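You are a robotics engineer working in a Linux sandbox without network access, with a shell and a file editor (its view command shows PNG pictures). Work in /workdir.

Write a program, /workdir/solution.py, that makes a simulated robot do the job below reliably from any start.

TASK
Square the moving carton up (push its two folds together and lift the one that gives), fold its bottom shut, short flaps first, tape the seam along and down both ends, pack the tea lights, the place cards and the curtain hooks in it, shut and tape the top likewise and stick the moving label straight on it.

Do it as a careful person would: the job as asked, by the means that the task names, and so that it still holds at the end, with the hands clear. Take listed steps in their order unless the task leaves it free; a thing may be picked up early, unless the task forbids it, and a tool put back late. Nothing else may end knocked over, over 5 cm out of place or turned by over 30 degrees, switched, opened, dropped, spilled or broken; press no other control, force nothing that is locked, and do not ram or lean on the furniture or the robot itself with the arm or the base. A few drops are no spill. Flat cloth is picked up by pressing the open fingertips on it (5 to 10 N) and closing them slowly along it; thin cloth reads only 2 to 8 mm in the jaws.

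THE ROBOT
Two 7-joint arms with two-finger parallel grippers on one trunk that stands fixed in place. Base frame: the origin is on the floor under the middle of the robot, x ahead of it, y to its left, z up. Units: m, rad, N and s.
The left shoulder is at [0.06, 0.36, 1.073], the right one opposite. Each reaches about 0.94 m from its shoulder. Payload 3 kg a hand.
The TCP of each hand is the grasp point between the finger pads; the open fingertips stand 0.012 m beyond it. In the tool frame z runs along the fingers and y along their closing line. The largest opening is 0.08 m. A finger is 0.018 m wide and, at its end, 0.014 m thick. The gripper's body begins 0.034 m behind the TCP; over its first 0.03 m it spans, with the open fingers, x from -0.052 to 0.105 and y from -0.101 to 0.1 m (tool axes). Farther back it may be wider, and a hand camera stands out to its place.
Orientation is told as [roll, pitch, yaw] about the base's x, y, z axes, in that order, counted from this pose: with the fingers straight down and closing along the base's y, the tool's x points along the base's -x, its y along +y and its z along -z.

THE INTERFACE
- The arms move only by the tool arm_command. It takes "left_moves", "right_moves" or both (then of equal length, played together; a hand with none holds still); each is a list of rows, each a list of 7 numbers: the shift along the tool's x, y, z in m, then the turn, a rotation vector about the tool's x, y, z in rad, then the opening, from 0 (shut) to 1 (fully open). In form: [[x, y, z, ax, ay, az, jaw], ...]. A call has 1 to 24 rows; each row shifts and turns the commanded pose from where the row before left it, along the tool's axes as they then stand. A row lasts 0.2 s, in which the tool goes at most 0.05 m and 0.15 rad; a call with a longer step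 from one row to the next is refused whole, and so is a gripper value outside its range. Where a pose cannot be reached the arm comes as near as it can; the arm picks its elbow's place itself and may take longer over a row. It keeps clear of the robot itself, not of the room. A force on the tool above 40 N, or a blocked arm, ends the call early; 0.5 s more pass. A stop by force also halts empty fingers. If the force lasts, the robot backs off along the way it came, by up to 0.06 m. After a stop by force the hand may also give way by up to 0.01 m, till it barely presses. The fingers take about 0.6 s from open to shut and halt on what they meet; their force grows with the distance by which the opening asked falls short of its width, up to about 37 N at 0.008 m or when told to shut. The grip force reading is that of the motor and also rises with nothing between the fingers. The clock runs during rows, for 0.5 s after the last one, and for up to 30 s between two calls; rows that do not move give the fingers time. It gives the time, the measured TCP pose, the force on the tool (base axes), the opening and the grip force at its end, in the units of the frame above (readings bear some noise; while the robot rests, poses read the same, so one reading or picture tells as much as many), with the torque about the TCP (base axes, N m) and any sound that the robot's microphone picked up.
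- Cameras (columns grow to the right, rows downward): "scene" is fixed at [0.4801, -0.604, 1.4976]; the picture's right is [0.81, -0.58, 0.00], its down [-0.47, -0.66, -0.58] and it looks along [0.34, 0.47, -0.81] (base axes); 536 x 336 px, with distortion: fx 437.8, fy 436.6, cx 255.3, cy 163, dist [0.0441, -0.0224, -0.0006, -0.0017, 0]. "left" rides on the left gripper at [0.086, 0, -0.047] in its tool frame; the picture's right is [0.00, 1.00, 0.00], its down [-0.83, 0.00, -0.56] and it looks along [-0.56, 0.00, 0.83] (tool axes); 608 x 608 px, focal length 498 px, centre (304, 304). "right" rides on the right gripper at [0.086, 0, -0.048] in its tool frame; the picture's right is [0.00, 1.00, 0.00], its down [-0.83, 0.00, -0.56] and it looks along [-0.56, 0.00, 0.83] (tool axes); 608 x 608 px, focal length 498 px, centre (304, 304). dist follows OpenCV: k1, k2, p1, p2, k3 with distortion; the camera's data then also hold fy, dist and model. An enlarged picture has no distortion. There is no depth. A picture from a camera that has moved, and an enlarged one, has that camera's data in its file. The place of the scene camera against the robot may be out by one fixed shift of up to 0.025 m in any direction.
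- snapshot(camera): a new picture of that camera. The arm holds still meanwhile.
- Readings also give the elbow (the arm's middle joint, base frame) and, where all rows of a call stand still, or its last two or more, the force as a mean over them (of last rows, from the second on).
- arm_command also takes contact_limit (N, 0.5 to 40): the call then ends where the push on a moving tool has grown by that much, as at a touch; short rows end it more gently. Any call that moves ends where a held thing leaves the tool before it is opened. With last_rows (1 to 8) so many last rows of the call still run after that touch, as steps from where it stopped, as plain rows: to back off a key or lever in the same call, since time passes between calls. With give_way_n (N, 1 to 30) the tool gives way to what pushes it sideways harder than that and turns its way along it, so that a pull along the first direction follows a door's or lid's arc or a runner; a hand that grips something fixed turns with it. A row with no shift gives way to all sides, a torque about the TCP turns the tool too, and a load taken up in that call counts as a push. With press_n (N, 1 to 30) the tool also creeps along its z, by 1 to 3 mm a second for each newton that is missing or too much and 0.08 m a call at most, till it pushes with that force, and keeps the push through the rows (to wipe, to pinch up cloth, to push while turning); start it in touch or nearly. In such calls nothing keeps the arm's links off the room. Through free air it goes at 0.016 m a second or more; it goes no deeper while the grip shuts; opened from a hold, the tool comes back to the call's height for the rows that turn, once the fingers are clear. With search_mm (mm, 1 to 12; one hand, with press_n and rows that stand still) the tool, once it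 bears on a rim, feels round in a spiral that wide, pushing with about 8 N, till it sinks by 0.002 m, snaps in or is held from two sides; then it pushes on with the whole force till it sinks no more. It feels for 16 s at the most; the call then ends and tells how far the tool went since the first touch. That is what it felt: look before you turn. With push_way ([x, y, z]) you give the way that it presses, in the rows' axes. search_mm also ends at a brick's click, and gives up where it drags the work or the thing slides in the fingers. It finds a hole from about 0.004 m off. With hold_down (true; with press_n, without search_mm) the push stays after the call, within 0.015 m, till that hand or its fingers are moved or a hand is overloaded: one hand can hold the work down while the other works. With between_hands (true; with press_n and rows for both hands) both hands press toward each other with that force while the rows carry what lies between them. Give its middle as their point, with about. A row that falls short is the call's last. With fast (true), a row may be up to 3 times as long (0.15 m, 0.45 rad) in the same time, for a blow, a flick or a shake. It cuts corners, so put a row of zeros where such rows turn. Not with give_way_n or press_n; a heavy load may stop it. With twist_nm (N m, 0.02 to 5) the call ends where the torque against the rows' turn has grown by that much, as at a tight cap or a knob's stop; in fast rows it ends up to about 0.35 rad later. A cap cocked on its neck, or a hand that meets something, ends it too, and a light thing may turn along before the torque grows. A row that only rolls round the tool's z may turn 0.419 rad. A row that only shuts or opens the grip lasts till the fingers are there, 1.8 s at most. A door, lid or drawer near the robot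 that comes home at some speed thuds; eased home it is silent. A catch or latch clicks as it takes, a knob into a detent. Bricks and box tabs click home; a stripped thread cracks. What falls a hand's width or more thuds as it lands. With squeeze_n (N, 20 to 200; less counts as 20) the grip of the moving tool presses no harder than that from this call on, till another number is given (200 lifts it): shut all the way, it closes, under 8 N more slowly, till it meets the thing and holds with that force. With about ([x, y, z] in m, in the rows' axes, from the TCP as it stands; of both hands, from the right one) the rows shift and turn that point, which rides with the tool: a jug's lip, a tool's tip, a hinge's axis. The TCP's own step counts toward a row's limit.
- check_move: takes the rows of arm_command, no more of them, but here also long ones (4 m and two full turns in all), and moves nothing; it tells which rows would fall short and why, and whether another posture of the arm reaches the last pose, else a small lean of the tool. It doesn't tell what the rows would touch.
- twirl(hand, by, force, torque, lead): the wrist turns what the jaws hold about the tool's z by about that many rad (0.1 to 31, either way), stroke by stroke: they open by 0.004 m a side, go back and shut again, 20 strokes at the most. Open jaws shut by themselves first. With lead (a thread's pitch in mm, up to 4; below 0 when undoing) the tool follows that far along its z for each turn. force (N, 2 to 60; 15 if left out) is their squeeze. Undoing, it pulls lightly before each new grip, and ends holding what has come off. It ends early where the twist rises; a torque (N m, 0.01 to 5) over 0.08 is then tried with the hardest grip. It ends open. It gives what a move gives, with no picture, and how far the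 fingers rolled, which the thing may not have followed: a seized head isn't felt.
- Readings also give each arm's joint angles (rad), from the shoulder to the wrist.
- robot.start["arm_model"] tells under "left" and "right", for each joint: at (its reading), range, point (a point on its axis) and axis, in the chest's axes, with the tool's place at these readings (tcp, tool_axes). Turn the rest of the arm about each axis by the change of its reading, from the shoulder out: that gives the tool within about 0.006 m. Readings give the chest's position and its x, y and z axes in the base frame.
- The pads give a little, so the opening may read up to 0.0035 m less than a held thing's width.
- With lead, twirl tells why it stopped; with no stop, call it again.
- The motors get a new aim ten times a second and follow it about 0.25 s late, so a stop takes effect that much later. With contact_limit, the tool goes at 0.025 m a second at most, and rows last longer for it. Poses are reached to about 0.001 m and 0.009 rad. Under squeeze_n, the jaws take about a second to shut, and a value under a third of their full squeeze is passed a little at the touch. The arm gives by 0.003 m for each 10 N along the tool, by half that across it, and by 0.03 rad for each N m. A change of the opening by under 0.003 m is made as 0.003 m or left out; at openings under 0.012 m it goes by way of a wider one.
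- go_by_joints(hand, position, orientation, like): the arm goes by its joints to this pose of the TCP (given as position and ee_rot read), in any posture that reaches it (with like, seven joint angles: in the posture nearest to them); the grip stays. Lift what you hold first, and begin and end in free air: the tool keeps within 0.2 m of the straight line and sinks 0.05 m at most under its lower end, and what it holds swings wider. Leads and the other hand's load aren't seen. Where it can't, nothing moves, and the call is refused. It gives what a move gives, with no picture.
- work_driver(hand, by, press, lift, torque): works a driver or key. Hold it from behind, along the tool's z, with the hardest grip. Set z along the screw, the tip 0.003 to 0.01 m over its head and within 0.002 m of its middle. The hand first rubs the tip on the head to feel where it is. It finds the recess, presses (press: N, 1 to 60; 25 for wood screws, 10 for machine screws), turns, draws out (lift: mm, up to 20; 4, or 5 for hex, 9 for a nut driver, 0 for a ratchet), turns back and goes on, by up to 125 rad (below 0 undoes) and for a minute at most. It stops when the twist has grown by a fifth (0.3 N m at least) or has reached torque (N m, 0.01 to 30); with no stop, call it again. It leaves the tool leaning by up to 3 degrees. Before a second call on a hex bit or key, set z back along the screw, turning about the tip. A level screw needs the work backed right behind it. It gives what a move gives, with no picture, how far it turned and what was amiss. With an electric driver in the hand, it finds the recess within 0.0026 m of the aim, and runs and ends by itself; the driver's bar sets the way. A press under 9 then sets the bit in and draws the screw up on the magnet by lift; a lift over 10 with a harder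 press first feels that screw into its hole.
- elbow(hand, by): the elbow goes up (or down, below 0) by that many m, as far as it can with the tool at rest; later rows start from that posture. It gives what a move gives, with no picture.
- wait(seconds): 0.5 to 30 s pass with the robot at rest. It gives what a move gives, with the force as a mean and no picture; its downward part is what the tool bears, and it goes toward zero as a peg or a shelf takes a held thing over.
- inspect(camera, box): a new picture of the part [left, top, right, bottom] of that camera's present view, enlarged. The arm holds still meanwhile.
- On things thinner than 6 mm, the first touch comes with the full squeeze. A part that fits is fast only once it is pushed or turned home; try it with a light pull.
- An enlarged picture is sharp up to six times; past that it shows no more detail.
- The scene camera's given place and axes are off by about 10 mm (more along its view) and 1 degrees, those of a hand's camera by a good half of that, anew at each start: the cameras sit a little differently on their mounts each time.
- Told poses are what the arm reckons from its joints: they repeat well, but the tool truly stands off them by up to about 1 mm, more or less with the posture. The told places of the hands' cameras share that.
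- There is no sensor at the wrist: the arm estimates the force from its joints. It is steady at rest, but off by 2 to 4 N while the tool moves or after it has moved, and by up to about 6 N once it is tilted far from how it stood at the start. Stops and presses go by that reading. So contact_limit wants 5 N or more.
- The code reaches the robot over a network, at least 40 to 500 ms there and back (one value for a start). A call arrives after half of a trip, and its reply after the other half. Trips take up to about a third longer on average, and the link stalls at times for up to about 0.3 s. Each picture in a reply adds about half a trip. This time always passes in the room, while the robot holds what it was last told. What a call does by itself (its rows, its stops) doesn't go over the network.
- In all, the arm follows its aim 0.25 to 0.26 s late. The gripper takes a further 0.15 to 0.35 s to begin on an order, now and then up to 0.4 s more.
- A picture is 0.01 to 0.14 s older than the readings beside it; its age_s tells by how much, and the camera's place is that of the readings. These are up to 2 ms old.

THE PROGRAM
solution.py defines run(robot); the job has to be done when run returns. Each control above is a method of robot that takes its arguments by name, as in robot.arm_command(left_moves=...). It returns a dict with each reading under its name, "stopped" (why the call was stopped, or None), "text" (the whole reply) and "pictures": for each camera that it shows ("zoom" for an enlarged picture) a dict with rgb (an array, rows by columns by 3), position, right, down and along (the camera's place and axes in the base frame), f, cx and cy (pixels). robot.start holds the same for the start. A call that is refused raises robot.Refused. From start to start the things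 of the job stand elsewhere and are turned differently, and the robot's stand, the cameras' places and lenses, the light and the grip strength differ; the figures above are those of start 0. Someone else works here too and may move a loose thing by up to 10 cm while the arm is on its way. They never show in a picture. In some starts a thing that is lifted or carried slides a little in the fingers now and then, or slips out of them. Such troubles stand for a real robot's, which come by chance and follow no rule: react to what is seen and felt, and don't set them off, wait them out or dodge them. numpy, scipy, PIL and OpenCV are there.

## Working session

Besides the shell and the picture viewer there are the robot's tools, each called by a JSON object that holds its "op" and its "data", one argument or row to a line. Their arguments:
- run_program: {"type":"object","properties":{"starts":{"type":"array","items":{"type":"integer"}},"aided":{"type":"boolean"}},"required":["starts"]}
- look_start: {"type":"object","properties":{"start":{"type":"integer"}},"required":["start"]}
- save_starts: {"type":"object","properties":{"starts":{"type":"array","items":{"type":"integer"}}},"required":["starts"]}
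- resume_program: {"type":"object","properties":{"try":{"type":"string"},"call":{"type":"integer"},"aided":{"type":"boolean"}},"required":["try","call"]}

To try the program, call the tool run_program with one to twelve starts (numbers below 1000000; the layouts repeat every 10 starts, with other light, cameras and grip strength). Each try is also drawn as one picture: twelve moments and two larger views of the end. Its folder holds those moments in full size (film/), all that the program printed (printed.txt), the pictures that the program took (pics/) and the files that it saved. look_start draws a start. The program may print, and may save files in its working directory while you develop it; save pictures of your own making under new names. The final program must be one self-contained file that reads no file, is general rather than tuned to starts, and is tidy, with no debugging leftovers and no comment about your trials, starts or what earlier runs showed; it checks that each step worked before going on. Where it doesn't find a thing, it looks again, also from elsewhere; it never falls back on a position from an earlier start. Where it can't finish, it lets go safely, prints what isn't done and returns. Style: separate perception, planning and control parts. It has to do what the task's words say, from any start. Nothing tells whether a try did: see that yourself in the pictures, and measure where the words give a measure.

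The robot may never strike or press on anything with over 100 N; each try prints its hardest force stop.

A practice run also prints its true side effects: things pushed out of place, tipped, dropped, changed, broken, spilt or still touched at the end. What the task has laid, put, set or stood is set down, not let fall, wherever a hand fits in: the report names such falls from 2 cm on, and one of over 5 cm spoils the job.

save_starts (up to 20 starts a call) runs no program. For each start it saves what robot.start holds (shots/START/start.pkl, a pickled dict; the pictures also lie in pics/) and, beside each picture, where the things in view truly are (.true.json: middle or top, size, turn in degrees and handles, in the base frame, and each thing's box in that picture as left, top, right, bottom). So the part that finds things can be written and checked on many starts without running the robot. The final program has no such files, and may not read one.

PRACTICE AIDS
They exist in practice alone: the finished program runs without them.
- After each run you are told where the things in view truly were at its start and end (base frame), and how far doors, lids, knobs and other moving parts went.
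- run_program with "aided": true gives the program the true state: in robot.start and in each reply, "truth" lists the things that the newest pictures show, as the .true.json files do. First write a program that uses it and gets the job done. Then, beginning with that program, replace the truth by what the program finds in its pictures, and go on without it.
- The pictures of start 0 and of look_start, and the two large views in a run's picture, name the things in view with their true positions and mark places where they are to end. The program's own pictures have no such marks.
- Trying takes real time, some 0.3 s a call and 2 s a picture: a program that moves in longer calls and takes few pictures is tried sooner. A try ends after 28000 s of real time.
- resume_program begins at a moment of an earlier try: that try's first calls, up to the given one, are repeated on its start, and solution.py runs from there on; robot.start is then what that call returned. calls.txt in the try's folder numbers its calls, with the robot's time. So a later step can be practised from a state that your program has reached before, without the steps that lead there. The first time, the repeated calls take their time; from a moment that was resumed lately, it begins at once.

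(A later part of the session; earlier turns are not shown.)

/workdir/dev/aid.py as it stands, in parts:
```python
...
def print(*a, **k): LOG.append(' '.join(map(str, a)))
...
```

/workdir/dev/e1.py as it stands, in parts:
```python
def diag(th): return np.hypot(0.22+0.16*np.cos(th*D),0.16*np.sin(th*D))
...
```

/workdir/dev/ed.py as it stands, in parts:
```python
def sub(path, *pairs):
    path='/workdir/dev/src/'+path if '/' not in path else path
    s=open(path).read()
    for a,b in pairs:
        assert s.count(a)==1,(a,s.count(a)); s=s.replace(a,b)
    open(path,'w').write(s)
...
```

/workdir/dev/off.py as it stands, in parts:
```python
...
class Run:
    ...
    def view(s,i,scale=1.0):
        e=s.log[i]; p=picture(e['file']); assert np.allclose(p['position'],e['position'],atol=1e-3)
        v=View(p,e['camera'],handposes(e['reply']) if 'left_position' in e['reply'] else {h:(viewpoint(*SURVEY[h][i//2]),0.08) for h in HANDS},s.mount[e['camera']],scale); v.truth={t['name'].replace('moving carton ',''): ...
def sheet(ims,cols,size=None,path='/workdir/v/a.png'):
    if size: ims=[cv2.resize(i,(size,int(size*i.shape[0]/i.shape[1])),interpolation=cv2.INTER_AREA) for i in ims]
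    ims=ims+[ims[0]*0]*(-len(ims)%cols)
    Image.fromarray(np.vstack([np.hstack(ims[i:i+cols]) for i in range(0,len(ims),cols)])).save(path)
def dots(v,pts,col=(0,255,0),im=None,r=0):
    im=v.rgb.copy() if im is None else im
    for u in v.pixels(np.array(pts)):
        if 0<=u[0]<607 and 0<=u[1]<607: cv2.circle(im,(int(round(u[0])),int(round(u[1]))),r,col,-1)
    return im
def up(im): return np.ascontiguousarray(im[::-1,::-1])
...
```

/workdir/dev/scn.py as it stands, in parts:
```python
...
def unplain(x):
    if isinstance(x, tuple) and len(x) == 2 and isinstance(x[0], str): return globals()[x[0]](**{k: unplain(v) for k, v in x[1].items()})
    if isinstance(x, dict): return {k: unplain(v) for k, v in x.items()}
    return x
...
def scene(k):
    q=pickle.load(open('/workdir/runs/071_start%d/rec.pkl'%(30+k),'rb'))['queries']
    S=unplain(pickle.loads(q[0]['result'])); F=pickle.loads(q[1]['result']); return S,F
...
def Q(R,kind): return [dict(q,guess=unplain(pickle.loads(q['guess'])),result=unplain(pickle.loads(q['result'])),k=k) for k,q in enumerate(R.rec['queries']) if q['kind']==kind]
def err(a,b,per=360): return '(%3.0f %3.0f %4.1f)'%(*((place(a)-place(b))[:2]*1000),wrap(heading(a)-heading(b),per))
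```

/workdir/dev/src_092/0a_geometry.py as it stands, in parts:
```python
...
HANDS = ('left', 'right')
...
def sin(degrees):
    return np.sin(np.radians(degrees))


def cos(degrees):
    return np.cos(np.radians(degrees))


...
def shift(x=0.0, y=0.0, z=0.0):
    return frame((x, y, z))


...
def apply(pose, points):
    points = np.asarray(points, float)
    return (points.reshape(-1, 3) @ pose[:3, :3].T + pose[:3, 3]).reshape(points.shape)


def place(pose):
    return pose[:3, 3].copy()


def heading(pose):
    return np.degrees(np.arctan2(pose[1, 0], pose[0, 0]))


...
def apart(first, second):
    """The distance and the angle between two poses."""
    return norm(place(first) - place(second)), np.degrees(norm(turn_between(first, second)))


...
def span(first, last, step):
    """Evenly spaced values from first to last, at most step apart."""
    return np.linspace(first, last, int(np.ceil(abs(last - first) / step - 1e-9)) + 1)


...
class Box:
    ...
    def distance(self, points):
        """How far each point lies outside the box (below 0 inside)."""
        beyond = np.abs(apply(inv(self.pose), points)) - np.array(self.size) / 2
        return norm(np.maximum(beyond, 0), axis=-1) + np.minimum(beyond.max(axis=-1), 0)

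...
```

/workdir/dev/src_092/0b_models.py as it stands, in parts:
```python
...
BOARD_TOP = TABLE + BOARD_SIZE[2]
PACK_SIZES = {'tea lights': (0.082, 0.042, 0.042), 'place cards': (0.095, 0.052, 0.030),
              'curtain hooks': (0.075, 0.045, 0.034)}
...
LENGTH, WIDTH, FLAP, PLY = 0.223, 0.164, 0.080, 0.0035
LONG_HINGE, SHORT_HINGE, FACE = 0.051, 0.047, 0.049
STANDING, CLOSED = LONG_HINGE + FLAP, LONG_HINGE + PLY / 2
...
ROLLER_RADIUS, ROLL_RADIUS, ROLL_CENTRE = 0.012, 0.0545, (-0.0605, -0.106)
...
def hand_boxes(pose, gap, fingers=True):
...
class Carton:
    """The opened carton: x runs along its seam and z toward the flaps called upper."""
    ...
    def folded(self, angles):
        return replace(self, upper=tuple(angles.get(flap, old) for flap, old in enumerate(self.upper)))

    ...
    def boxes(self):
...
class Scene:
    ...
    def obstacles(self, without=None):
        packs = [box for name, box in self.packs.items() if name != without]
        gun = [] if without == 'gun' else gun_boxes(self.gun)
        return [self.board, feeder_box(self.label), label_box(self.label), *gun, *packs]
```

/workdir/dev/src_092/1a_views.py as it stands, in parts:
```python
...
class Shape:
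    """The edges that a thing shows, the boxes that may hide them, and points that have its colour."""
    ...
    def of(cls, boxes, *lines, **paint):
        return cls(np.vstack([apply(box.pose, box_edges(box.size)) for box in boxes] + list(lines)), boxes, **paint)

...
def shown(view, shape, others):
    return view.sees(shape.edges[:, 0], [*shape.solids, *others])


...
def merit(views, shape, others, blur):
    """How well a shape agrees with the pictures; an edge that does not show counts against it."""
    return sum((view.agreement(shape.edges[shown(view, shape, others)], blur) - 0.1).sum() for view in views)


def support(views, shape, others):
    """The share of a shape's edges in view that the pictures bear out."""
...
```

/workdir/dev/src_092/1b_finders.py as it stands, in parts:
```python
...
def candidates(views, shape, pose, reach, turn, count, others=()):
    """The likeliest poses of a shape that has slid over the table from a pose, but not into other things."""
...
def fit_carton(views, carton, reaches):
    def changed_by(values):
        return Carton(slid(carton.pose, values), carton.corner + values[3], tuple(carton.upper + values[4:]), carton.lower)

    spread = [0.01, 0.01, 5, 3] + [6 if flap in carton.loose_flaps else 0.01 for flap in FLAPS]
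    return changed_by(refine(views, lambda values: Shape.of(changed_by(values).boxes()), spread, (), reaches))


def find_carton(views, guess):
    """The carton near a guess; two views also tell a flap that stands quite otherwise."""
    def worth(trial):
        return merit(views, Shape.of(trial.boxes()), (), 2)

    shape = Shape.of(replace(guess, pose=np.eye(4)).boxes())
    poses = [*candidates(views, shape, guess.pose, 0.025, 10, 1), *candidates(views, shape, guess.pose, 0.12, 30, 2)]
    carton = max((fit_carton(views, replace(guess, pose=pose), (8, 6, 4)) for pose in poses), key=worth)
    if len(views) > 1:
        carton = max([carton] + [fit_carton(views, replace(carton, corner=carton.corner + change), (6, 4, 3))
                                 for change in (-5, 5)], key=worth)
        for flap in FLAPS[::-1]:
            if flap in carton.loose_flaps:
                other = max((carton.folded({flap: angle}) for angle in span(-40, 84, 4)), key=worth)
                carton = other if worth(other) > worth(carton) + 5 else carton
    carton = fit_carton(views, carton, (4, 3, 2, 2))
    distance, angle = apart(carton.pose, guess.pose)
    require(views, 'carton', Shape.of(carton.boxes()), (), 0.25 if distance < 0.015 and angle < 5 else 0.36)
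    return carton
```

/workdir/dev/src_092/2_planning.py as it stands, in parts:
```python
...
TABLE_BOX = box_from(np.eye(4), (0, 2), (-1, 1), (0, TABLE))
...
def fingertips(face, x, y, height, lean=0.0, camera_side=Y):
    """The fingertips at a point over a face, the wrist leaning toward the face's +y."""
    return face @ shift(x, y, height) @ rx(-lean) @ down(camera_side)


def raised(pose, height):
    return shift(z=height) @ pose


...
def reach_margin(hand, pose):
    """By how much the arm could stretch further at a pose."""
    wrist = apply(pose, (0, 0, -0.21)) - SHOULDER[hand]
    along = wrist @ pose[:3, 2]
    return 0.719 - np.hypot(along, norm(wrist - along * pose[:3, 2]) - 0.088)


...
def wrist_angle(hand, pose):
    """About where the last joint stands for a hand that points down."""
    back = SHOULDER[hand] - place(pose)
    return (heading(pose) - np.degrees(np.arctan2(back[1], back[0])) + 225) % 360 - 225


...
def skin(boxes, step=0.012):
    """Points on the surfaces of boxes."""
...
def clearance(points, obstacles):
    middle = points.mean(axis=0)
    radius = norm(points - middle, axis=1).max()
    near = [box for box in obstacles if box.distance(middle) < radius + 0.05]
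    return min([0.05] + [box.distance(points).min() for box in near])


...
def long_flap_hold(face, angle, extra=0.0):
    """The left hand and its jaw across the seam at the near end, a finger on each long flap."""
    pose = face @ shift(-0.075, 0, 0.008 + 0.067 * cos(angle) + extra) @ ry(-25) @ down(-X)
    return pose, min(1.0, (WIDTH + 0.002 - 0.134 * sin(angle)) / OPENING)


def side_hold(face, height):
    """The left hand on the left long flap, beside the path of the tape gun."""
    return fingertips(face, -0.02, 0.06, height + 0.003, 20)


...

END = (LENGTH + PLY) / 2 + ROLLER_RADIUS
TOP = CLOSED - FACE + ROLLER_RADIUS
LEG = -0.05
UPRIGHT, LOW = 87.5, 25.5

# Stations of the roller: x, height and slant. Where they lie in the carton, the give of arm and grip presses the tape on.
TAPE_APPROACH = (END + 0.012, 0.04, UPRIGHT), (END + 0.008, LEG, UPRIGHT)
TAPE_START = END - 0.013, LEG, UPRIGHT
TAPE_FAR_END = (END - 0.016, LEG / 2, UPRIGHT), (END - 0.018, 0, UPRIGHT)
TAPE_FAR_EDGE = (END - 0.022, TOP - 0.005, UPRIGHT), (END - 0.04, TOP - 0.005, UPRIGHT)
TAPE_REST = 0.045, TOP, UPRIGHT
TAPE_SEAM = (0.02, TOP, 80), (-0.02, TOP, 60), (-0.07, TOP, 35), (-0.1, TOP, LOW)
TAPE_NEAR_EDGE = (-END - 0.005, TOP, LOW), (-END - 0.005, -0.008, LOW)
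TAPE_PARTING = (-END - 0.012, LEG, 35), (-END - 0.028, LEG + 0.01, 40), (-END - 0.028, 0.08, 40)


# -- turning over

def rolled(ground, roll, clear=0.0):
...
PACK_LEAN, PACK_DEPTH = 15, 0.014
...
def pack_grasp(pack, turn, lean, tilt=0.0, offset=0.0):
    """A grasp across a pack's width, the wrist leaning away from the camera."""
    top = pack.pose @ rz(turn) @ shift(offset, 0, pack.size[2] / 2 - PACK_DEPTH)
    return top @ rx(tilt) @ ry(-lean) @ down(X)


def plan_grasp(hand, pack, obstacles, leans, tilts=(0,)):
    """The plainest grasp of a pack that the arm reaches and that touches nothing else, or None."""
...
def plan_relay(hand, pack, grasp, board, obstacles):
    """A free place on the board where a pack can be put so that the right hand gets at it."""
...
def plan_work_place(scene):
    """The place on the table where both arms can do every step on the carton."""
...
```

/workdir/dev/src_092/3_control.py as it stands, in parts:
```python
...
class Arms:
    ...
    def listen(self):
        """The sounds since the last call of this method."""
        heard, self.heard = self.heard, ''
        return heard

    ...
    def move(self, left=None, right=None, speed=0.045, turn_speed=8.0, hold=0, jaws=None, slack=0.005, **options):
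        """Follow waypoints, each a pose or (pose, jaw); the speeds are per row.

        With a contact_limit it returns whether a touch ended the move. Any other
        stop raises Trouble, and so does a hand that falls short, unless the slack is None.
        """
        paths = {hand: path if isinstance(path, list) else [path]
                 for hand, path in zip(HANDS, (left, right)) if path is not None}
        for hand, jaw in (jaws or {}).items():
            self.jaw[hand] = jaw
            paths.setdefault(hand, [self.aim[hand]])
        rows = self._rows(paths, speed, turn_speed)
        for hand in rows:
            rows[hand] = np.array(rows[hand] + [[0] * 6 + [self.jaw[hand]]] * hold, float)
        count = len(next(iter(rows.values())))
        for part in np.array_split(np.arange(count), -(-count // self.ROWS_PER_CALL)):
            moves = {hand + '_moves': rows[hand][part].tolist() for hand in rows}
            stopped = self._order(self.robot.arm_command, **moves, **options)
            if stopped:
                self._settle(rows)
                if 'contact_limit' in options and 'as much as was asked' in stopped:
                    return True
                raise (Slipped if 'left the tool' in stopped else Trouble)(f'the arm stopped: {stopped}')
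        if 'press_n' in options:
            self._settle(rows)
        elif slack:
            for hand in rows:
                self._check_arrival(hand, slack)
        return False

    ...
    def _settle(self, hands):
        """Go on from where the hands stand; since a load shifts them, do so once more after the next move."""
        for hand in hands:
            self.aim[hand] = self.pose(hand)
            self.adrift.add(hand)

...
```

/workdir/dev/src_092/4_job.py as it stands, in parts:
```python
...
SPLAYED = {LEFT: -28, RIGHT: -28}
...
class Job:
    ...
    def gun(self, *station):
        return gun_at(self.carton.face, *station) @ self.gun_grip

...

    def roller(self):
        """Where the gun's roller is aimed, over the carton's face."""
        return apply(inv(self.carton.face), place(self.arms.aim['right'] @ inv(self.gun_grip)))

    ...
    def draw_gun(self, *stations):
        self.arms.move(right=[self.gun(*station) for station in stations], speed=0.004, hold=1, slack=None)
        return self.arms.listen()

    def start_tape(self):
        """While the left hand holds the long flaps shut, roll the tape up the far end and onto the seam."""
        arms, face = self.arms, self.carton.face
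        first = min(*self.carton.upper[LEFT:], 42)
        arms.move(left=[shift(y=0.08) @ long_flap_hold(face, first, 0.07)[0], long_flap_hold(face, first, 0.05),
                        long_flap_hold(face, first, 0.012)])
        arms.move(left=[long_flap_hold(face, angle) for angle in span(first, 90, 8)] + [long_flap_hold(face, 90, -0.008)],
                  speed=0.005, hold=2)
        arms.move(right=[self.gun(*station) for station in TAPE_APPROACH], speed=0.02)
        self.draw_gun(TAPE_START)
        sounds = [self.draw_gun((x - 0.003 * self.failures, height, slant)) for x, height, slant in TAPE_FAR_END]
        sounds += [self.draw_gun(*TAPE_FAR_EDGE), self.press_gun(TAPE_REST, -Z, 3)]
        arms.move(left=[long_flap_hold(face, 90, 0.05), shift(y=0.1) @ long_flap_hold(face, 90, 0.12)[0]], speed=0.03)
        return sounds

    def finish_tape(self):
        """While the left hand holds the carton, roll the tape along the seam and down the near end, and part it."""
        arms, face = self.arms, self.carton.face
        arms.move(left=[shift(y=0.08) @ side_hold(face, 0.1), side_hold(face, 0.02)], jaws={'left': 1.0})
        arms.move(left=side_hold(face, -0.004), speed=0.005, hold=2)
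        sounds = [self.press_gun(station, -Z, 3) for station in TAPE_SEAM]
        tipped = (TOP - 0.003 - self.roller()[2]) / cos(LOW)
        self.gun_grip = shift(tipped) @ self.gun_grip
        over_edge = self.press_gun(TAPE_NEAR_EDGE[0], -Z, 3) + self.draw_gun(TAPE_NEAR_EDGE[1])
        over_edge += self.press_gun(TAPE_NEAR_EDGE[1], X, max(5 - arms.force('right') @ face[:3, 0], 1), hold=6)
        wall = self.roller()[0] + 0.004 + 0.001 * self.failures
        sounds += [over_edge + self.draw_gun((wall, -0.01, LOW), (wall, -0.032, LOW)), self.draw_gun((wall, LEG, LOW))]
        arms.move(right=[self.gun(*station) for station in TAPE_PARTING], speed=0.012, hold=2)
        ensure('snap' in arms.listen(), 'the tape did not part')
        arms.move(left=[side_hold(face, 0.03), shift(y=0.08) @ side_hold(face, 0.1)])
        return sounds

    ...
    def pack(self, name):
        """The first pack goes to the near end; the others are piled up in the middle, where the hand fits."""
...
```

View /workdir/v/a.png

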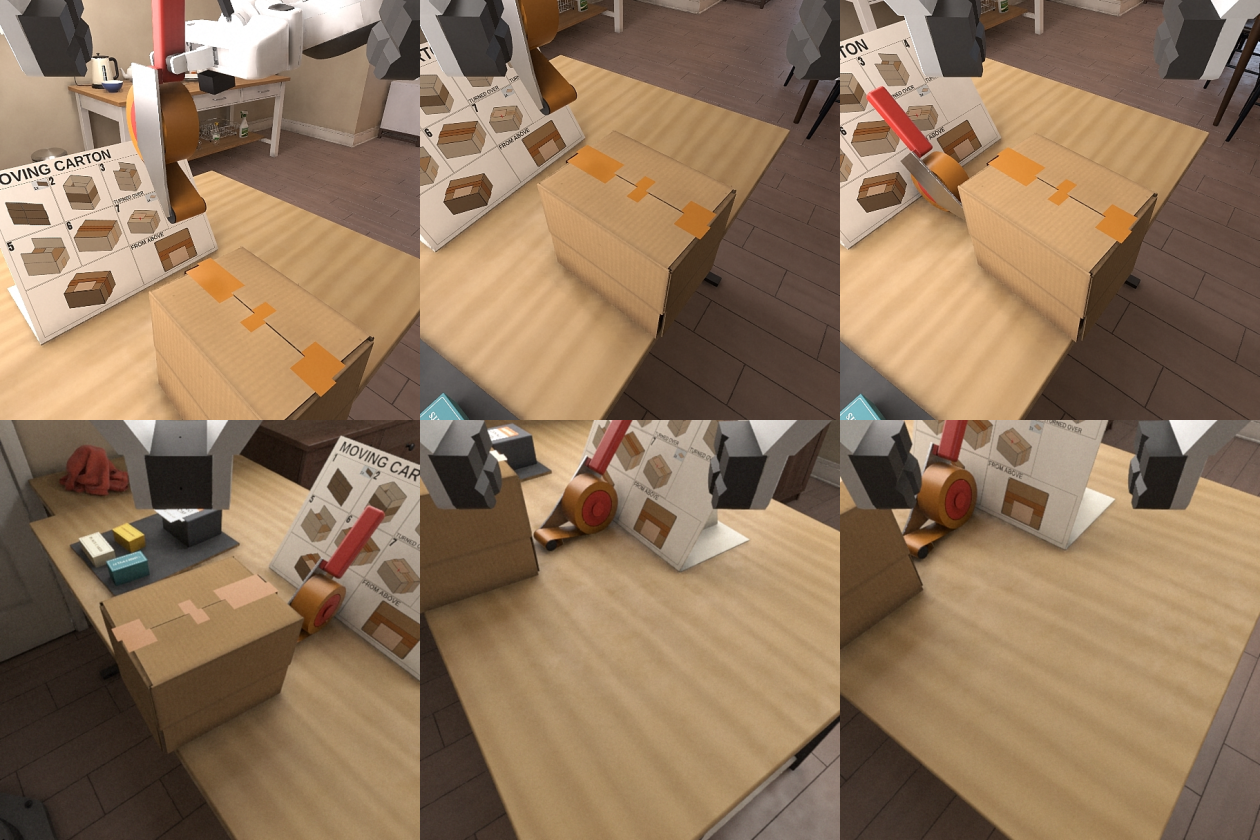

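View /workdir/runs/092_start85/film/11_842s.png

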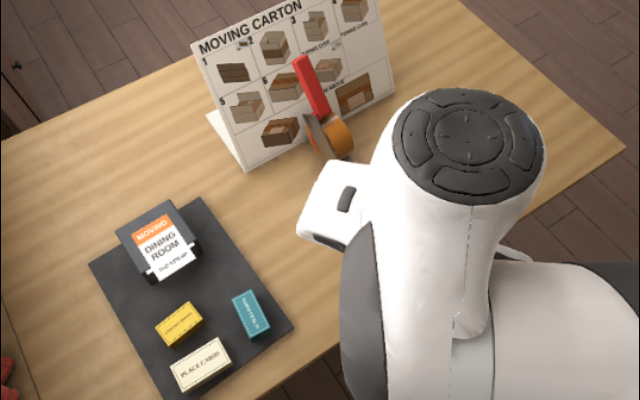

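```bash
cd /workdir && export OMP_NUM_THREADS=1 OPENBLAS_NUM_THREADS=1 && cat dev/ed.py && python3 - <<'E'
exec(open('dev/ed.py').read())
s=open('dev/src/2_planning.py').read()
a=s.index("END = (LENGTH + PLY) / 2 + ROLLER_RADIUS"); b=s.index("# -- turning over")
s=s[:a]+'''END = (LENGTH + PLY) / 2 + ROLLER_RADIUS
TOP = CLOSED - FACE + ROLLER_RADIUS
LEG = -0.048
UPRIGHT, LOW = 87.5, 28

# Stations of the roller: x, height and slant. Where they lie in the carton, the give of arm and grip presses the tape on.
TAPE_APPROACH = (END + 0.012, 0.04, UPRIGHT), (END + 0.008, LEG, UPRIGHT)
TAPE_START = [(END - 0.014, LEG, UPRIGHT)]
TAPE_FAR_END = [(END - 0.016, LEG / 2, UPRIGHT)], [(END - 0.018, 0, UPRIGHT)]
TAPE_FAR_EDGE = (END - 0.022, TOP - 0.005, UPRIGHT), (END - 0.04, TOP - 0.008, UPRIGHT), (0.045, TOP - 0.008, 84)
TAPE_SEAM = [(-0.005, TOP - 0.008, 80)], [(-0.055, TOP - 0.008, 80)], [(-0.108, TOP - 0.008, 68)]
TAPE_NEAR_EDGE = (-END - 0.004, TOP - 0.012, 52), (-END - 0.004, -0.008, 34)
TAPE_NEAR_END = (-END + 0.011, -0.01, LOW), (-END + 0.012, -0.034, LOW)
TAPE_STOP = [(-END + 0.012, LEG, LOW)]
TAPE_PARTING = (-END - 0.012, LEG, 35), (-END - 0.028, LEG + 0.01, 40), (-END - 0.028, 0.08, 40)


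'''+s[b:]
s=s.replace("fingertips(face, -0.02, 0.06, height + 0.003, 20)","fingertips(face, -0.02, 0.06, height + 0.003, 23)")
open('dev/src/2_planning.py','w').write(s)
s=open('dev/src/4_job.py').read()
a=s.index("    def roller(self):"); b=s.index("    def start_tape(self):")
s=s[:a]+'''    def draw_gun(self, stations):
        """Roll the gun through some stations and tell what was heard."""
        self.arms.move(right=[self.gun(*station) for station in stations], speed=0.004, turn_speed=3, hold=1, slack=None)
        return self.arms.listen()

'''+s[b:]
a=s.index("        self.draw_gun(TAPE_START)"); b=s.index("        arms.move(left=[long_flap_hold(face, 90, 0.05)")
s=s[:a]+'''        self.draw_gun(TAPE_START)
        sounds = [self.draw_gun(stroke) for stroke in (*TAPE_FAR_END, TAPE_FAR_EDGE)]
'''+s[b:]
a=s.index("        arms.move(left=side_hold(face, -0.004)"); b=s.index("        arms.move(right=[self.gun(*station) for station in TAPE_PARTING]")
s=s[:a]+'''        arms.move(left=side_hold(face, -0.009), speed=0.005, hold=2)
        sounds = [self.draw_gun(stroke) for stroke in TAPE_SEAM]
        sounds.append(self.draw_gun(TAPE_NEAR_EDGE).replace('rip', '') + self.draw_gun(TAPE_NEAR_END))
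        self.draw_gun(TAPE_STOP)
'''+s[b:]
open('dev/src/4_job.py','w').write(s)
sub('3_control.py',("""            if stopped:
                self._settle(rows)
                if 'contact""","""            if stopped:
                self._settle(HANDS)
                if 'contact"""))
E
sed -i 's/^Job.press_gun, Job.draw_gun = .*/Job.draw_gun = wrapped(Job.draw_gun)/' dev/gunlog.py; cat dev/one.py; python3 dev/build.py from=092_start50:8 last=9 extra=dev/gunlog.py,dev/one.py,dev/fin.py
```

```text
def sub(path, *pairs):
    path='/workdir/dev/src/'+path if '/' not in path else path
    s=open(path).read()
    for a,b in pairs:
        assert s.count(a)==1,(a,s.count(a)); s=s.replace(a,b)
    open(path,'w').write(s)
def cut(path, a, b, new):
    path='/workdir/dev/src/'+path if '/' not in path else path
    s=open(path).read(); i=s.index(a); j=s.index(b,i) if b else len(s)
    open(path,'w').write(s[:i]+new+s[j:])
ATTEMPTS = 1
resume 092_start50 call 133
```

{"op": "resume_program", "data": {
  "try": "092_start50",
  "call": 133,
  "aided": true
}}

```text
start 50: the program ran to its end; ended at 486 s after 61 calls; force stops 0; side effects: tape gun is still touched; picture: runs/093_start50/film.png
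truly, at the start (base frame, m): moving carton middle [0.738, -0.127, 0.742], turned -94.0 degrees; tea lights middle [0.657, 0.07, 0.77], turned -7.0 degrees; moving carton inside top [0.693, -0.124, 0.823], turned -94.0 degrees; place cards middle [0.636, 0.19, 0.764], turned -93.0 degrees; curtain hooks middle [0.721, 0.186, 0.766], turned -84.0 degrees; moving label middle [0.851, 0.138, 0.824], turned -89.0 degrees; moving carton back bottom flap middle [0.637, -0.281, 0.751], turned to 0.0 degrees (shut 90.0, open 0.0); moving carton right bottom flap middle [0.639, -0.311, 0.745], turned to -0.0 degrees (shut 90.0, open 0.0); moving carton front bottom flap middle [0.647, -0.121, 0.742], turned to 0.0 degrees (shut 90.0, open 0.0); moving carton left bottom flap middle [0.652, -0.091, 0.748], turned to 0.0 degrees (shut 90.0, open 0.0); moving carton back wall middle [0.728, -0.286, 0.751], turned to 178.0 degrees (shut 90.0, open 0.0); moving carton right wall middle [0.726, -0.317, 0.745], turned to 2.0 degrees (shut 90.0, open 0.0); moving carton left wall middle [0.74, -0.097, 0.748], turned to 2.0 degrees (shut 90.0, open 0.0); moving carton back top flap middle [0.819, -0.292, 0.751], turned to 0.0 degrees (shut 90.0, open 0.0); moving carton right top flap middle [0.813, -0.322, 0.745], turned to -0.0 degrees (shut 90.0, open 0.0); black felt board middle [0.771, 0.147, 0.744], turned -89.0 degrees
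truly, at the end (base frame, m): moving carton middle [0.663, -0.141, 0.871], turned 175.0 degrees; tea lights middle [0.657, 0.07, 0.77], turned -7.0 degrees; moving carton inside top [0.655, -0.223, 0.916], turned 175.0 degrees; red tape gun middle [0.528, -0.378, 1.203], turned 55.0 degrees; moving carton back bottom flap middle [0.657, -0.264, 0.922], turned to 90.2 degrees (shut 90.0, open 0.0); moving carton right bottom flap middle [0.587, -0.215, 0.918], turned to 90.0 degrees (shut 90.0, open 0.0); moving carton front bottom flap middle [0.659, -0.182, 0.922], turned to 90.3 degrees (shut 90.0, open 0.0); moving carton back wall middle [0.654, -0.305, 0.871], turned to 88.0 degrees (shut 90.0, open 0.0); moving carton right wall middle [0.547, -0.213, 0.871], turned to 92.0 degrees (shut 90.0, open 0.0); moving carton left bottom flap middle [0.729, -0.231, 0.918], turned to 90.0 degrees (shut 90.0, open 0.0)
truly, parts that move: moving carton back bottom flap turns from 90 (shut) to 0 (open) degrees: 0 at the start, -4.5 to 90.3 on the way, 90.2 at the end; moving carton right bottom flap turns from 90 (shut) to 0 (open) degrees: -0 at the start, -0 to 97.5 on the way, 90 at the end; moving carton front bottom flap turns from 90 (shut) to 0 (open) degrees: 0 at the start, -0.5 to 90.3 on the way, 90.3 at the end; moving carton left bottom flap turns from 90 (shut) to 0 (open) degrees: 0 at the start, 0 to 98.2 on the way, 90 at the end; moving carton back wall turns from 90 (shut) to 0 (open) degrees: 178 at the start, 45 to 178 on the way, 88 at the end; moving carton right wall turns from 90 (shut) to 0 (open) degrees: 2 at the start, 2 to 135 on the way, 92 at the end; moving carton left wall turns from 90 (shut) to 0 (open) degrees: 2 at the start, 2 to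 135 on the way, 92 at the end; moving carton back top flap turns from 90 (shut) to 0 (open) degrees: 0 at the start, 0 to 4.5 on the way, 1 at the end
OK
```

```bash
cd /workdir && export OMP_NUM_THREADS=1 OPENBLAS_NUM_THREADS=1 && cut -c1-150 runs/093_start50/log.txt && python3 - <<'E'
exec(open('dev/scn.py').read())
R=Run('093_start50')
n=len(R.log); idx=[i for i in range(n) if R.log[i]['camera']!='scene'][-4:]
sheet([up(R.view(i).rgb) for i in idx],4,400)
E
```

```text
== 8 tape the bottom (call 133, 367 s)
  tape gun p0 r0.12 s0.73 moved (0 -0 -0.0) err (-1 1 0.1)
   #139 take:1539  gap 0.0221 
  held gun p1 s0.72 [-0.  -0.4 -1.7] -0.1 true [-0.   0.5  0. ] -0.0
  carton p2 s0.56 (0.660 -0.226 0.871|-5) moved (1 -2 0.3) c92 [86 86 47 48] err (3 -2 -0.1) c+0 [-2, -2, -5, -2] tilt 90
   #150 start_tape:1759  l F[ 0  0 14] e[0 0 8] 
   #151 start_tape:1761  l F[-1  0 14] e[0 0 8] 
   #152 draw_gun:1750  l F[-2  2 15] e[ 0 -1  8] rip
     roller est (117 0 -48) slant 85.9 gap 0.0224 true (122 -49) slant 84.6 c [ 0.662 -0.142] 175.0 F[ 5 -3 -2] rip
   #154 draw_gun:1750  l F[-3  2 14] e[-1 -1  8] rip
     roller est (116 0 -24) slant 86.0 gap 0.0224 true (122 -26) slant 84.0 c [ 0.662 -0.143] 175.0 F[ 5 -2 -2] rip
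   #156 draw_gun:1750  l F[-4  2 15] e[-1 -1  7] rip
     roller est (114 0 0) slant 85.9 gap 0.0224 true (123 -2) slant 83.3 c [ 0.662 -0.143] 175.0 F[ 4 -2 -3] rip
   #158 draw_gun:1750  l F[-1  1 14] e[ 0 -1  8] r F[ 3 -2  9] e[0 0 6] rip
     roller est (45 1 14) slant 84.0 gap 0.0218 true (45 13) slant 83.9 c [ 0.662 -0.143] 175.0 F[ 3 -2  9] rip, rip, rip
   #160 start_tape:1764  r F[ 3 -1  9] e[0 1 6] 
  carton p7 s0.55 (0.661 -0.223 0.871|-6) moved (0 3 -0.8) c92 [90 90 90 90] err (3 1 -0.9) c-0 [0, 0, 0, 0] tilt 90
   #163 finish_tape:1770  r F[ 3 -1 10] e[0 1 6] 
   #164 finish_tape:1771  l F[-3  3 19] e[ 0 -1 13] r F[ 2 -1  9] e[-1  0  6] 
   #165 draw_gun:1750  l F[-3  4 19] e[ 0 -1 13] r F[ 2 -1 10] e[0 0 6] rip
     roller est (-3 0 14) slant 79.6 gap 0.0218 true (-2 14) slant 79.2 c [ 0.662 -0.143] 175.0 F[ 2 -1 10] rip, rip
   #167 draw_gun:1750  l F[-3  4 19] e[ 0 -1 13] r F[ 1 -2  7] e[0 1 6] rip
     roller est (-55 1 14) slant 79.8 gap 0.0218 true (-53 13) slant 79.4 c [ 0.662 -0.143] 175.0 F[ 1 -2  7] rip, rip
   #170 draw_gun:1750  l F[-3  4 19] e[ 0 -1 13] r F[ 0 -4  6] e[0 1 5] rip
     roller est (-106 1 13) slant 67.3 gap 0.0218 true (-105 13) slant 67.3 c [ 0.662 -0.142] 175.0 F[ 0 -4  6] rip, riprip
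   #173 draw_gun:1750  l F[-3  4 19] e[ 0 -1 13] r LIM4 q[-0.3 -0.5 0.3 3.  1.7 1.4 -0.3] 
     roller est (-131 1 -6) slant 34.4 gap 0.0218 true (-130 -6) slant 34.1 c [ 0.662 -0.142] 175.0 F[ 1 -2 -2] 
   #175 draw_gun:1750  l F[-2  4 19] e[ 0 -1 13] r LIM4 q[-0.3 -0.3 0.3 2.9 1.8 1.4 -0.6] rip
     roller est (-118 1 -35) slant 29.0 gap 0.0234 true (-128 -48) slant 34.1 c [ 0.663 -0.142] 175.0 F[-4  0 -1] rip, rip
   #177 draw_gun:1750  l F[-2  4 19] e[ 0 -1 13] r LIM4 q[-0.3 -0.3 0.3 2.9 1.8 1.4 -0.6] 
     roller est (-118 1 -48) slant 29.0 gap 0.0234 true (-128 -62) slant 34.1 c [ 0.663 -0.142] 175.0 F[-4 -2  0] 
   #179 finish_tape:1775  l F[-2  4 19] e[ 1  0 13] r LIM4 q[-0.3 -0.8 0.2 2.9 1.6 1.5 0.2] snap
  carton p14 s0.34 NOTSEEN err (2 0 -0.9) c-0 [0, 0, 0, 0] tilt 90
  carton p15 s0.39 (0.659 -0.221 0.871|-6) moved (-2 2 -0.3) c93 [90 90 90 90] err (-0 2 -1.2) c+1 [0, 0, 0, 0] tilt 90
  tape p16 r0.01 s0.70 moved (-5 -1 1.1) 
```

View /workdir/v/a.png

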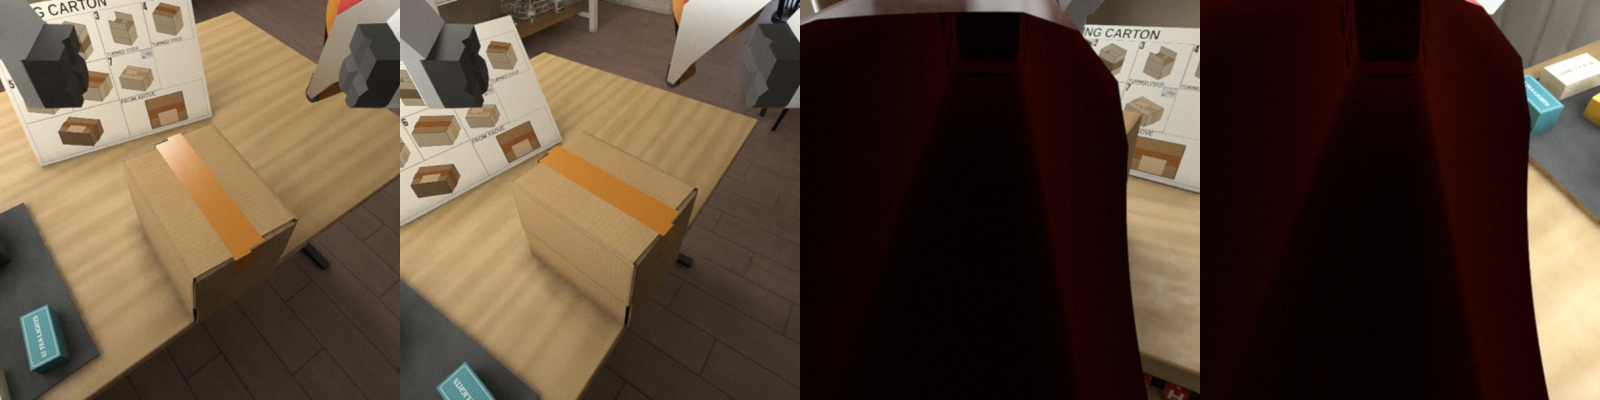

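```bash
cd /workdir && export OMP_NUM_THREADS=1 OPENBLAS_NUM_THREADS=1 && python3 - <<'E'
exec(open('dev/scn.py').read())
R=Run('093_start50')
q=[q for q in Q(R,'carton') if q['views']==[14]][0]
v=R.view(14); g=q['guess']; views=[v]
def worth(t): return merit(views, Shape.of(t.boxes()), (), 2)
shape = Shape.of(replace(g, pose=np.eye(4)).boxes())
poses = [g.pose,*candidates(views, shape, g.pose, 0.025, 10, 1), *candidates(views, shape, g.pose, 0.12, 30, 2)]
ims=[]
for p in poses:
    c=fit_carton(views, replace(g, pose=p), (8, 6, 4)); c2=fit_carton(views,c,(4,3,2,2)); S=Shape.of(c2.boxes())
    print(err(p,q['result'].pose),err(c2.pose,q['result'].pose),round(c2.corner),round(worth(c),1),round(support(views,S,()),2))
    ims.append(up(dots(v,S.edges[shown(v,S,()),0])))
sheet(ims[:3],3,520)
E
grep -h "carton p" runs/092_start*/log.txt | awk '{print $3}' | sort | uniq -c | head -22 | tr '\n' ' '; grep -h "carton p.*NOTSEEN" runs/092_start*/log.txt
```

```text
(  2   0 -0.9) (  2   0 -1.6) 92 65.7 0.43
(  5  19  4.1) (  4  22  2.0) 94 8.4 0.29
( -3  22  2.8) ( -2  22  2.2) 90 40.4 0.34
( -3 -13 -4.7) ( -2 -14 -6.9) 95 -34.3 0.27
      8 p12,13       8 p16,17       8 p18,19       8 p20,21       2 p22,23       1 s0.29       1 s0.30       1 s0.34       2 s0.35       2 s0.36       1 s0.41       5 s0.43       4 s0.44       2 s0.45       1 s0.46       2 s0.48       3 s0.49      10 s0.50      15 s0.51      11 s0.52       4 s0.53      10 s0.54   carton p93 s0.35 NOTSEEN err (1 1 0.2) c+0 [0, 0, 0, 0] tilt 90
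  carton p100 s0.35 NOTSEEN err (2 1 0.3) c+0 [0, 0, 0, 0] tilt 90
  carton p107 s0.36 NOTSEEN err (1 1 -0.6) c+0 [0, 0, 0, 0] tilt 90
  carton p114 s0.34 NOTSEEN err (-0 1 -0.6) c+0 [0, 0, 0, 0] tilt 90
  carton p107 s0.29 NOTSEEN err (0 -1 -0.0) c-0 [0, 0, 0, 0] tilt 90
  carton p114 s0.30 NOTSEEN err (2 -1 0.1) c+0 [0, 0, 0, 0] tilt 90
```

```bash
cd /workdir && export OMP_NUM_THREADS=1 OPENBLAS_NUM_THREADS=1 && python3 - <<'E'
exec(open('dev/ed.py').read())
sub('1b_finders.py',("""    poses = [*candidates(views, shape, guess.pose, 0.025, 10, 1), *candidates(views, shape, guess.pose, 0.12, 30, 2)]
""","""    poses = [guess.pose, *candidates(views, shape, guess.pose, 0.025, 10, 2), *candidates(views, shape, guess.pose, 0.12, 30, 2)]
"""))
sub('2_planning.py',("(-END + 0.011, -0.01, LOW), (-END + 0.012, -0.034, LOW)","(-END + 0.011, -0.008, LOW), (-END + 0.011, -0.03, LOW)"),
("TAPE_STOP = [(-END + 0.012, LEG, LOW)]","TAPE_STOP = [(-END + 0.011, -0.045, LOW)]"))
E
cat > dev/t46.py <<'E'
exec(open('dev/scn.py').read())
# carton finder regression: prints outliers
n=0; worst=[]
for d in sorted(sum([glob.glob('runs/%s_*'%a) for a in sys.argv[1:]],[])):
    R=Run(d[5:])
    for q in Q(R,'carton'):
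        if q['result'] is None or (len(q['views'])>1 and min(q['guess'].upper)<80): continue
        views=[R.view(i) for i in q['views']]; n+=1
        try: C=find_carton(views,q['guess'])
        except NotSeen: print(d[5:],q['views'],'NOTSEEN'); continue
        e=apart(C.pose,q['result'].pose)
        if e[0]>0.005 or e[1]>2: print(d[5:],q['views'],err(C.pose,q['result'].pose),'guess',err(q['guess'].pose,q['result'].pose),round(support(views,Shape.of(C.boxes()),()),2),flush=True)
print(n)
E
nohup python3 dev/t46.py 092 > /tmp/t46.txt 2>&1 &
cat > solution.py <<'E'
import numpy as np
def run(robot):
    r=robot.start
    print({k:r[k] for k in ('right_position','right_ee_rot','right_force','right_finger_gap','right_joint angles','left_force')})
    from scipy.spatial.transform import Rotation
    R=Rotation.from_euler('xyz',r['right_ee_rot']).as_matrix()@np.diag([-1.,1,-1])
    d=np.array([-np.cos(np.radians(-6)),-np.sin(np.radians(-6)),0])*0.0035
    robot.snapshot(camera='scene')
    for k in range(6):
        r=robot.arm_command(right_moves=[[*(d@R),0,0,0,0]])
        print(k,r['stopped'],np.round(r['right_force'],1),r['right_finger_gap'],np.round(r['left_force'],1),[l for l in r['text'].splitlines() if 'heard' in l])
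    robot.snapshot(camera='scene')
E
```

```text
(no output)
```

{"op": "resume_program", "data": {
  "try": "092_start85",
  "call": 327,
  "aided": true
}}

```text
start 85: the program ran to its end; ended at 790 s after 8 calls; force stops 0; side effects: moving carton back bottom is still touched; moving carton front bottom is still touched; picture: runs/094_start85/film.png
truly, at the start (base frame, m): moving carton middle [0.721, -0.081, 0.742], turned -79.0 degrees; tea lights middle [0.681, 0.113, 0.77], turned -5.0 degrees; moving carton inside top [0.677, -0.089, 0.823], turned -79.0 degrees; place cards middle [0.655, 0.232, 0.764], turned -91.0 degrees; curtain hooks middle [0.74, 0.231, 0.766], turned -82.0 degrees; moving label middle [0.872, 0.188, 0.824], turned -87.0 degrees; moving carton back bottom flap middle [0.662, -0.255, 0.751], turned to 0.0 degrees (shut 90.0, open 0.0); moving carton back wall middle [0.752, -0.238, 0.751], turned to 178.0 degrees (shut 90.0, open 0.0); moving carton front bottom flap middle [0.632, -0.098, 0.742], turned to 0.0 degrees (shut 90.0, open 0.0); moving carton left bottom flap middle [0.63, -0.067, 0.748], turned to 0.0 degrees (shut 90.0, open 0.0); moving carton left wall middle [0.716, -0.051, 0.748], turned to 2.0 degrees (shut 90.0, open 0.0); moving carton back top flap middle [0.841, -0.22, 0.751], turned to 0.0 degrees (shut 90.0, open 0.0); red tape gun middle [0.748, -0.439, 0.769], turned -24.0 degrees; moving carton front top flap middle [0.811, -0.063, 0.742], turned to 0.0 degrees (shut 90.0, open 0.0); moving carton left top flap middle [0.801, -0.034, 0.748], turned to 0.0 degrees (shut 90.0, open 0.0); black felt board middle [0.792, 0.194, 0.744], turned -87.0 degrees
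truly, at the end (base frame, m): moving carton middle [0.66, -0.143, 0.871], turned 175.0 degrees; tea lights middle [0.681, 0.113, 0.77], turned -5.0 degrees; moving carton inside top [0.653, -0.225, 0.916], turned 175.0 degrees; place cards middle [0.655, 0.232, 0.764], turned -91.0 degrees; curtain hooks middle [0.74, 0.231, 0.766], turned -82.0 degrees; moving label middle [0.872, 0.188, 0.824], turned -87.0 degrees; moving carton right wall middle [0.544, -0.216, 0.871], turned to 91.9 degrees (shut 90.0, open 0.0); moving carton front bottom flap middle [0.657, -0.184, 0.922], turned to 89.9 degrees (shut 90.0, open 0.0); moving carton back bottom flap middle [0.655, -0.266, 0.922], turned to 89.7 degrees (shut 90.0, open 0.0); moving carton back wall middle [0.651, -0.307, 0.871], turned to 88.1 degrees (shut 90.0, open 0.0); moving carton left bottom flap middle [0.727, -0.233, 0.918], turned to 89.7 degrees (shut 90.0, open 0.0); moving carton right top flap middle [0.544, -0.215, 0.784], turned to -0.0 degrees (shut 90.0, open 0.0); moving carton left wall middle [0.767, -0.235, 0.871], turned to 91.9 degrees (shut 90.0, open 0.0); moving carton front top flap middle [0.66, -0.143, 0.78], turned to -0.1 degrees (shut 90.0, open 0.0); moving carton back top flap middle [0.652, -0.306, 0.78], turned to 1.6 degrees (shut 90.0, open 0.0); moving carton left top flap middle [0.766, -0.235, 0.784], turned to 1.3 degrees (shut 90.0, open 0.0)
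truly, parts that move: moving carton back bottom flap turns from 90 (shut) to 0 (open) degrees: 0 at the start, -4.2 to 90.3 on the way, 89.7 at the end; moving carton back wall turns from 90 (shut) to 0 (open) degrees: 178 at the start, 45 to 178 on the way, 88.1 at the end; moving carton front bottom flap turns from 90 (shut) to 0 (open) degrees: 0 at the start, -0.2 to 90.3 on the way, 89.9 at the end; moving carton left bottom flap turns from 90 (shut) to 0 (open) degrees: 0 at the start, 0 to 97.2 on the way, 89.7 at the end; moving carton left wall turns from 90 (shut) to 0 (open) degrees: 2 at the start, 2 to 135 on the way, 91.9 at the end; moving carton back top flap turns from 90 (shut) to 0 (open) degrees: 0 at the start, -0.1 to 4 on the way, 1.6 at the end; moving carton front top flap turns from 90 (shut) to 0 (open) degrees: 0 at the start, -0.8 to 1.8 on the way, -0.1 at the end; moving carton left top flap turns from 90 (shut) to 0 (open) degrees: 0 at the start, 0 to 1.3 on the way, 1.3 at the end
{'right_position': [0.8141, -0.2431, 1.0572], 'right_ee_rot': [0.187, 1.354, -1.489], 'right_force': [-2.0, 2.5, -1.4], 'right_finger_gap': 0.022, 'right_joint angles': [-0.178, 0.775, 0.117, 1.278, 1.314, 1.426, 1.073], 'left_force': [-0.9, 1.4, 13.4]}
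0 stopped in row 1 (right hand): the held thing left the tool; the commanded pose is now the measured one [-1.1  3.4  2.6] 0.0 [0.3 1.3 2.3] []
1 None [-1.4  2.3  1.7] 0.0 [0.4 1.1 2. ] []
2 None [-1.5  3.7  1.3] 0.0 [0.5 0.9 1.8] []
3 None [-1.4  1.6  1.5] 0.0 [0.4 1.1 1.9] []
4 None [-1.5  2.7  2.5] 0.0 [0.1 1.  2.2] []
5 None [-0.9  2.6  2.7] 0.0 [0.2 1.3 2.1] []
```

```bash
cd /workdir && export OMP_NUM_THREADS=1 OPENBLAS_NUM_THREADS=1 && cat /tmp/t46.txt; grep -h -E "^  (tea lights|place cards|curtain hooks) p.*moved \(" runs/0[789]*/log.txt | awk '{gsub(/[()]/,""); if ($7*$7+$8*$8>400 && $5!="r0.07") print}' | cut -c1-90; python3 - <<'E'
exec(open('dev/scn.py').read())
R=Run('092_start84')
st=pickle.loads(R.rec['states'][12][1]); S=unplain(st['scene']); C=unplain(st['carton'])
p=S.packs['tea lights']; print(place(p.pose),heading(p.pose))
S.packs['tea lights']=pack=Box(shift(0.051,-0.028)@p.pose,p.size)
obs=S.obstacles(without='tea lights')+C.boxes()
points = skin(hand_boxes(np.eye(4), pack.size[1] + 0.02))
for hand in HANDS:
  for turn in (0,180):
    for lean in (0,15,-15,25,-25):
        pose=pack_grasp(pack,turn,lean)
        print(hand,turn,lean,'wrist %.0f'%wrist_angle(hand,pose),'reach %.3f %.3f'%(reach_margin(hand,pose),reach_margin(hand,raised(pose,0.18))),'clear',np.round([clearance(apply(raised(pose,h),points),obs+[TABLE_BOX]) for h in span(0,0.12,0.03)],3))
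sheet([up(R.view(65).rgb),up(R.view(67).rgb)],2)
E
```

```text
137
  curtain hooks p74,75 r0.03 s0.52 moved -22 2 -0.1 err -99 -457 -13.7
  curtain hooks p88 r0.12 s0.75 moved -54 -82 -1.8 err -0 -0 0.7
  tea lights p66 r0.12 s0.74 moved 49 -23 1.1 err 1 1 -0.2
  place cards p78 r0.12 s0.80 moved 6 -82 1.4 err -1 1 0.2
  tea lights p65 r0.12 s0.74 moved 51 -28 -0.5 err -0 1 -0.2
[ 0.722 -0.054  0.77 ] -114.69267187017898
left 0 0 wrist 97 reach -0.036 -0.039 clear [-0.001 -0.002 -0.001  0.012  0.041]
left 0 15 wrist 97 reach -0.031 -0.033 clear [ 0.004 -0.002  0.005  0.034  0.05 ]
left 0 -15 wrist 97 reach -0.045 -0.048 clear [-0.001 -0.002 -0.002 -0.001  0.017]
left 0 25 wrist 97 reach -0.032 -0.030 clear [0.006 0.005 0.023 0.05  0.05 ]
left 0 -25 wrist 97 reach -0.054 -0.055 clear [-0.001 -0.002 -0.001 -0.001  0.003]
left 180 0 wrist -83 reach -0.036 -0.039 clear [0.012 0.024 0.025 0.026 0.046]
left 180 15 wrist -83 reach -0.045 -0.048 clear [-0.001 -0.     0.005  0.012  0.027]
left 180 -15 wrist -83 reach -0.031 -0.033 clear [0.002 0.011 0.041 0.044 0.05 ]
left 180 25 wrist -83 reach -0.054 -0.055 clear [-0.001 -0.001  0.001  0.002  0.014]
left 180 -25 wrist -83 reach -0.032 -0.030 clear [0.001 0.001 0.019 0.049 0.05 ]
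right 0 0 wrist 44 reach 0.037 0.033 clear [-0.001 -0.002 -0.001  0.012  0.041]
right 0 15 wrist 44 reach -0.005 -0.012 clear [ 0.004 -0.002  0.005  0.034  0.05 ]
right 0 -15 wrist 44 reach 0.073 0.075 clear [-0.001 -0.002 -0.002 -0.001  0.017]
right 0 25 wrist 44 reach -0.036 -0.042 clear [0.006 0.005 0.023 0.05  0.05 ]
right 0 -25 wrist 44 reach 0.091 0.099 clear [-0.001 -0.002 -0.001 -0.001  0.003]
right 180 0 wrist -136 reach 0.037 0.033 clear [0.012 0.024 0.025 0.026 0.046]
right 180 15 wrist -136 reach 0.073 0.075 clear [-0.001 -0.     0.005  0.012  0.027]
right 180 -15 wrist -136 reach -0.005 -0.012 clear [0.002 0.011 0.041 0.044 0.05 ]
right 180 25 wrist -136 reach 0.091 0.099 clear [-0.001 -0.001  0.001  0.002  0.014]
right 180 -25 wrist -136 reach -0.036 -0.042 clear [0.001 0.001 0.019 0.049 0.05 ]
```

```bash
cd /workdir && export OMP_NUM_THREADS=1 OPENBLAS_NUM_THREADS=1 && cat > dev/t47.py <<'E'
exec(open('dev/scn.py').read())
rng=np.random.default_rng(int(sys.argv[1])); SPLAYED={LEFT:-28,RIGHT:-28}
ANY=((0,15,-15,25,-25),(0,8,-8))
def relay_margin(hand,pack,grasp,goal,obs):
    points = skin(hand_boxes(np.eye(4), pack.size[1] + 0.02)); g=goal.pose@inv(pack.pose)@grasp
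    return min(reach_margin(hand,g),min(clearance(apply(raised(g,h),points),obs) for h in (0,0.04,0.08)),clearance(skin([goal]),obs))
for k in map(int,sys.argv[2:]):
    S,F=scene(k); S.table_edge=0.605 if k==4 else 0.556; W=plan_work_place(S); C=Carton(W@shift(z=CLOSED)).folded(SPLAYED); out=[]
    for trial in range(12):
        S2=replace(S,packs=dict(S.packs)); names=list(PACK_SIZES); i=trial%3; name=names[i]
        for n in names[:i]: del S2.packs[n]
        def step(name):
            obs=S2.obstacles(without=name)+C.boxes(); p=S2.packs[name]
            if plan_grasp('right',p,obs,(PACK_LEAN,)) is not None: return 'd',p
            for hand in HANDS:
                g=plan_grasp(hand,p,obs,*ANY)
                if g is not None:
                    goal=plan_relay(hand,p,g,S2.board,obs[1:]); m=relay_margin(hand,p,g,goal,obs[1:])
                    ok=plan_grasp('right',goal,obs,(PACK_LEAN,)) is not None
                    return hand[0].upper()+('' if ok and m>0.005 else '!%.0f%s'%(m*1000,'' if ok else 'n')),goal
            return 'X',p
        r0,p=step(name) if trial<3 else cache[i]
        if trial==0: cache={}
        cache[i]=r0,p
        start=p if trial//3%2 else S.packs[name]
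        for _ in range(200):
            d=rng.uniform(0.03,0.1); a=rng.uniform(0,360); b=Box(shift(d*cos(a),d*sin(a))@start.pose,start.size)
            if clearance(skin([b]),S2.obstacles(without=name)[1:]+C.boxes())>0.005 and S.board.distance([*b.pose[:2,3],BOARD_TOP-0.001])<=0 and abs(apply(inv(S.board.pose),place(b.pose))[:2]/(0.155,0.11)).max()<1: break
        S2.packs[name]=b; r,_=step(name); out.append('%s>%s'%(r0,r)+('(%.2f %.2f)'%tuple(b.pose[:2,3]) if 'X' in r or '!' in r else ''))
    print(k,' '.join(out),flush=True)
E
(python3 dev/t47.py 1 0 2 4 6 8 > /tmp/a.txt 2>&1 & python3 dev/t47.py 2 1 3 5 7 9 > /tmp/b.txt 2>&1; wait); cat /tmp/a.txt /tmp/b.txt
```

```text
0 d>L d>d L>L d>d d>d L>d d>L d>d L>X(0.78 0.15) d>d d>d L>d
2 X>L d>d L>d X>X(0.73 -0.05) d>d L>d X>d d>d L>L X>d d>d L>L
4 X>X(0.67 -0.08) d>d L>X(0.76 -0.02) X>X(0.67 -0.06) d>d L>d X>X(0.76 -0.11) d>d L>d X>X(0.67 -0.08) d>L L>d
6 d>L d>d L>d d>L d>d L>d d>L d>d L>X(0.77 0.11) d>L d>L L>d
8 d>L d>X(0.64 0.16) L>d d>d d>d L>d d>d d>d L>L d>L d>d L>d
1 d>X(0.74 0.10) d>d L>L d>L d>L L>d d>L d>d L>L d>L d>X(0.66 0.14) L>d
3 d>L d>d L>L d>d d>L L>d d>L d>d L>L d>L d>L L>d
5 L>X(0.75 0.15) L>d L>L L>d L>L L>d L>L L>d L>L L>d L>d L>d
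7 d>d d>X(0.65 0.11) L>d d>L d>L L>d d>d d>d L>X(0.76 0.01) d>L d>d L>L
9 d>L d>d L>d d>L d>d L>d d>d d>d L>d d>X(0.62 0.09) d>d L>d
```

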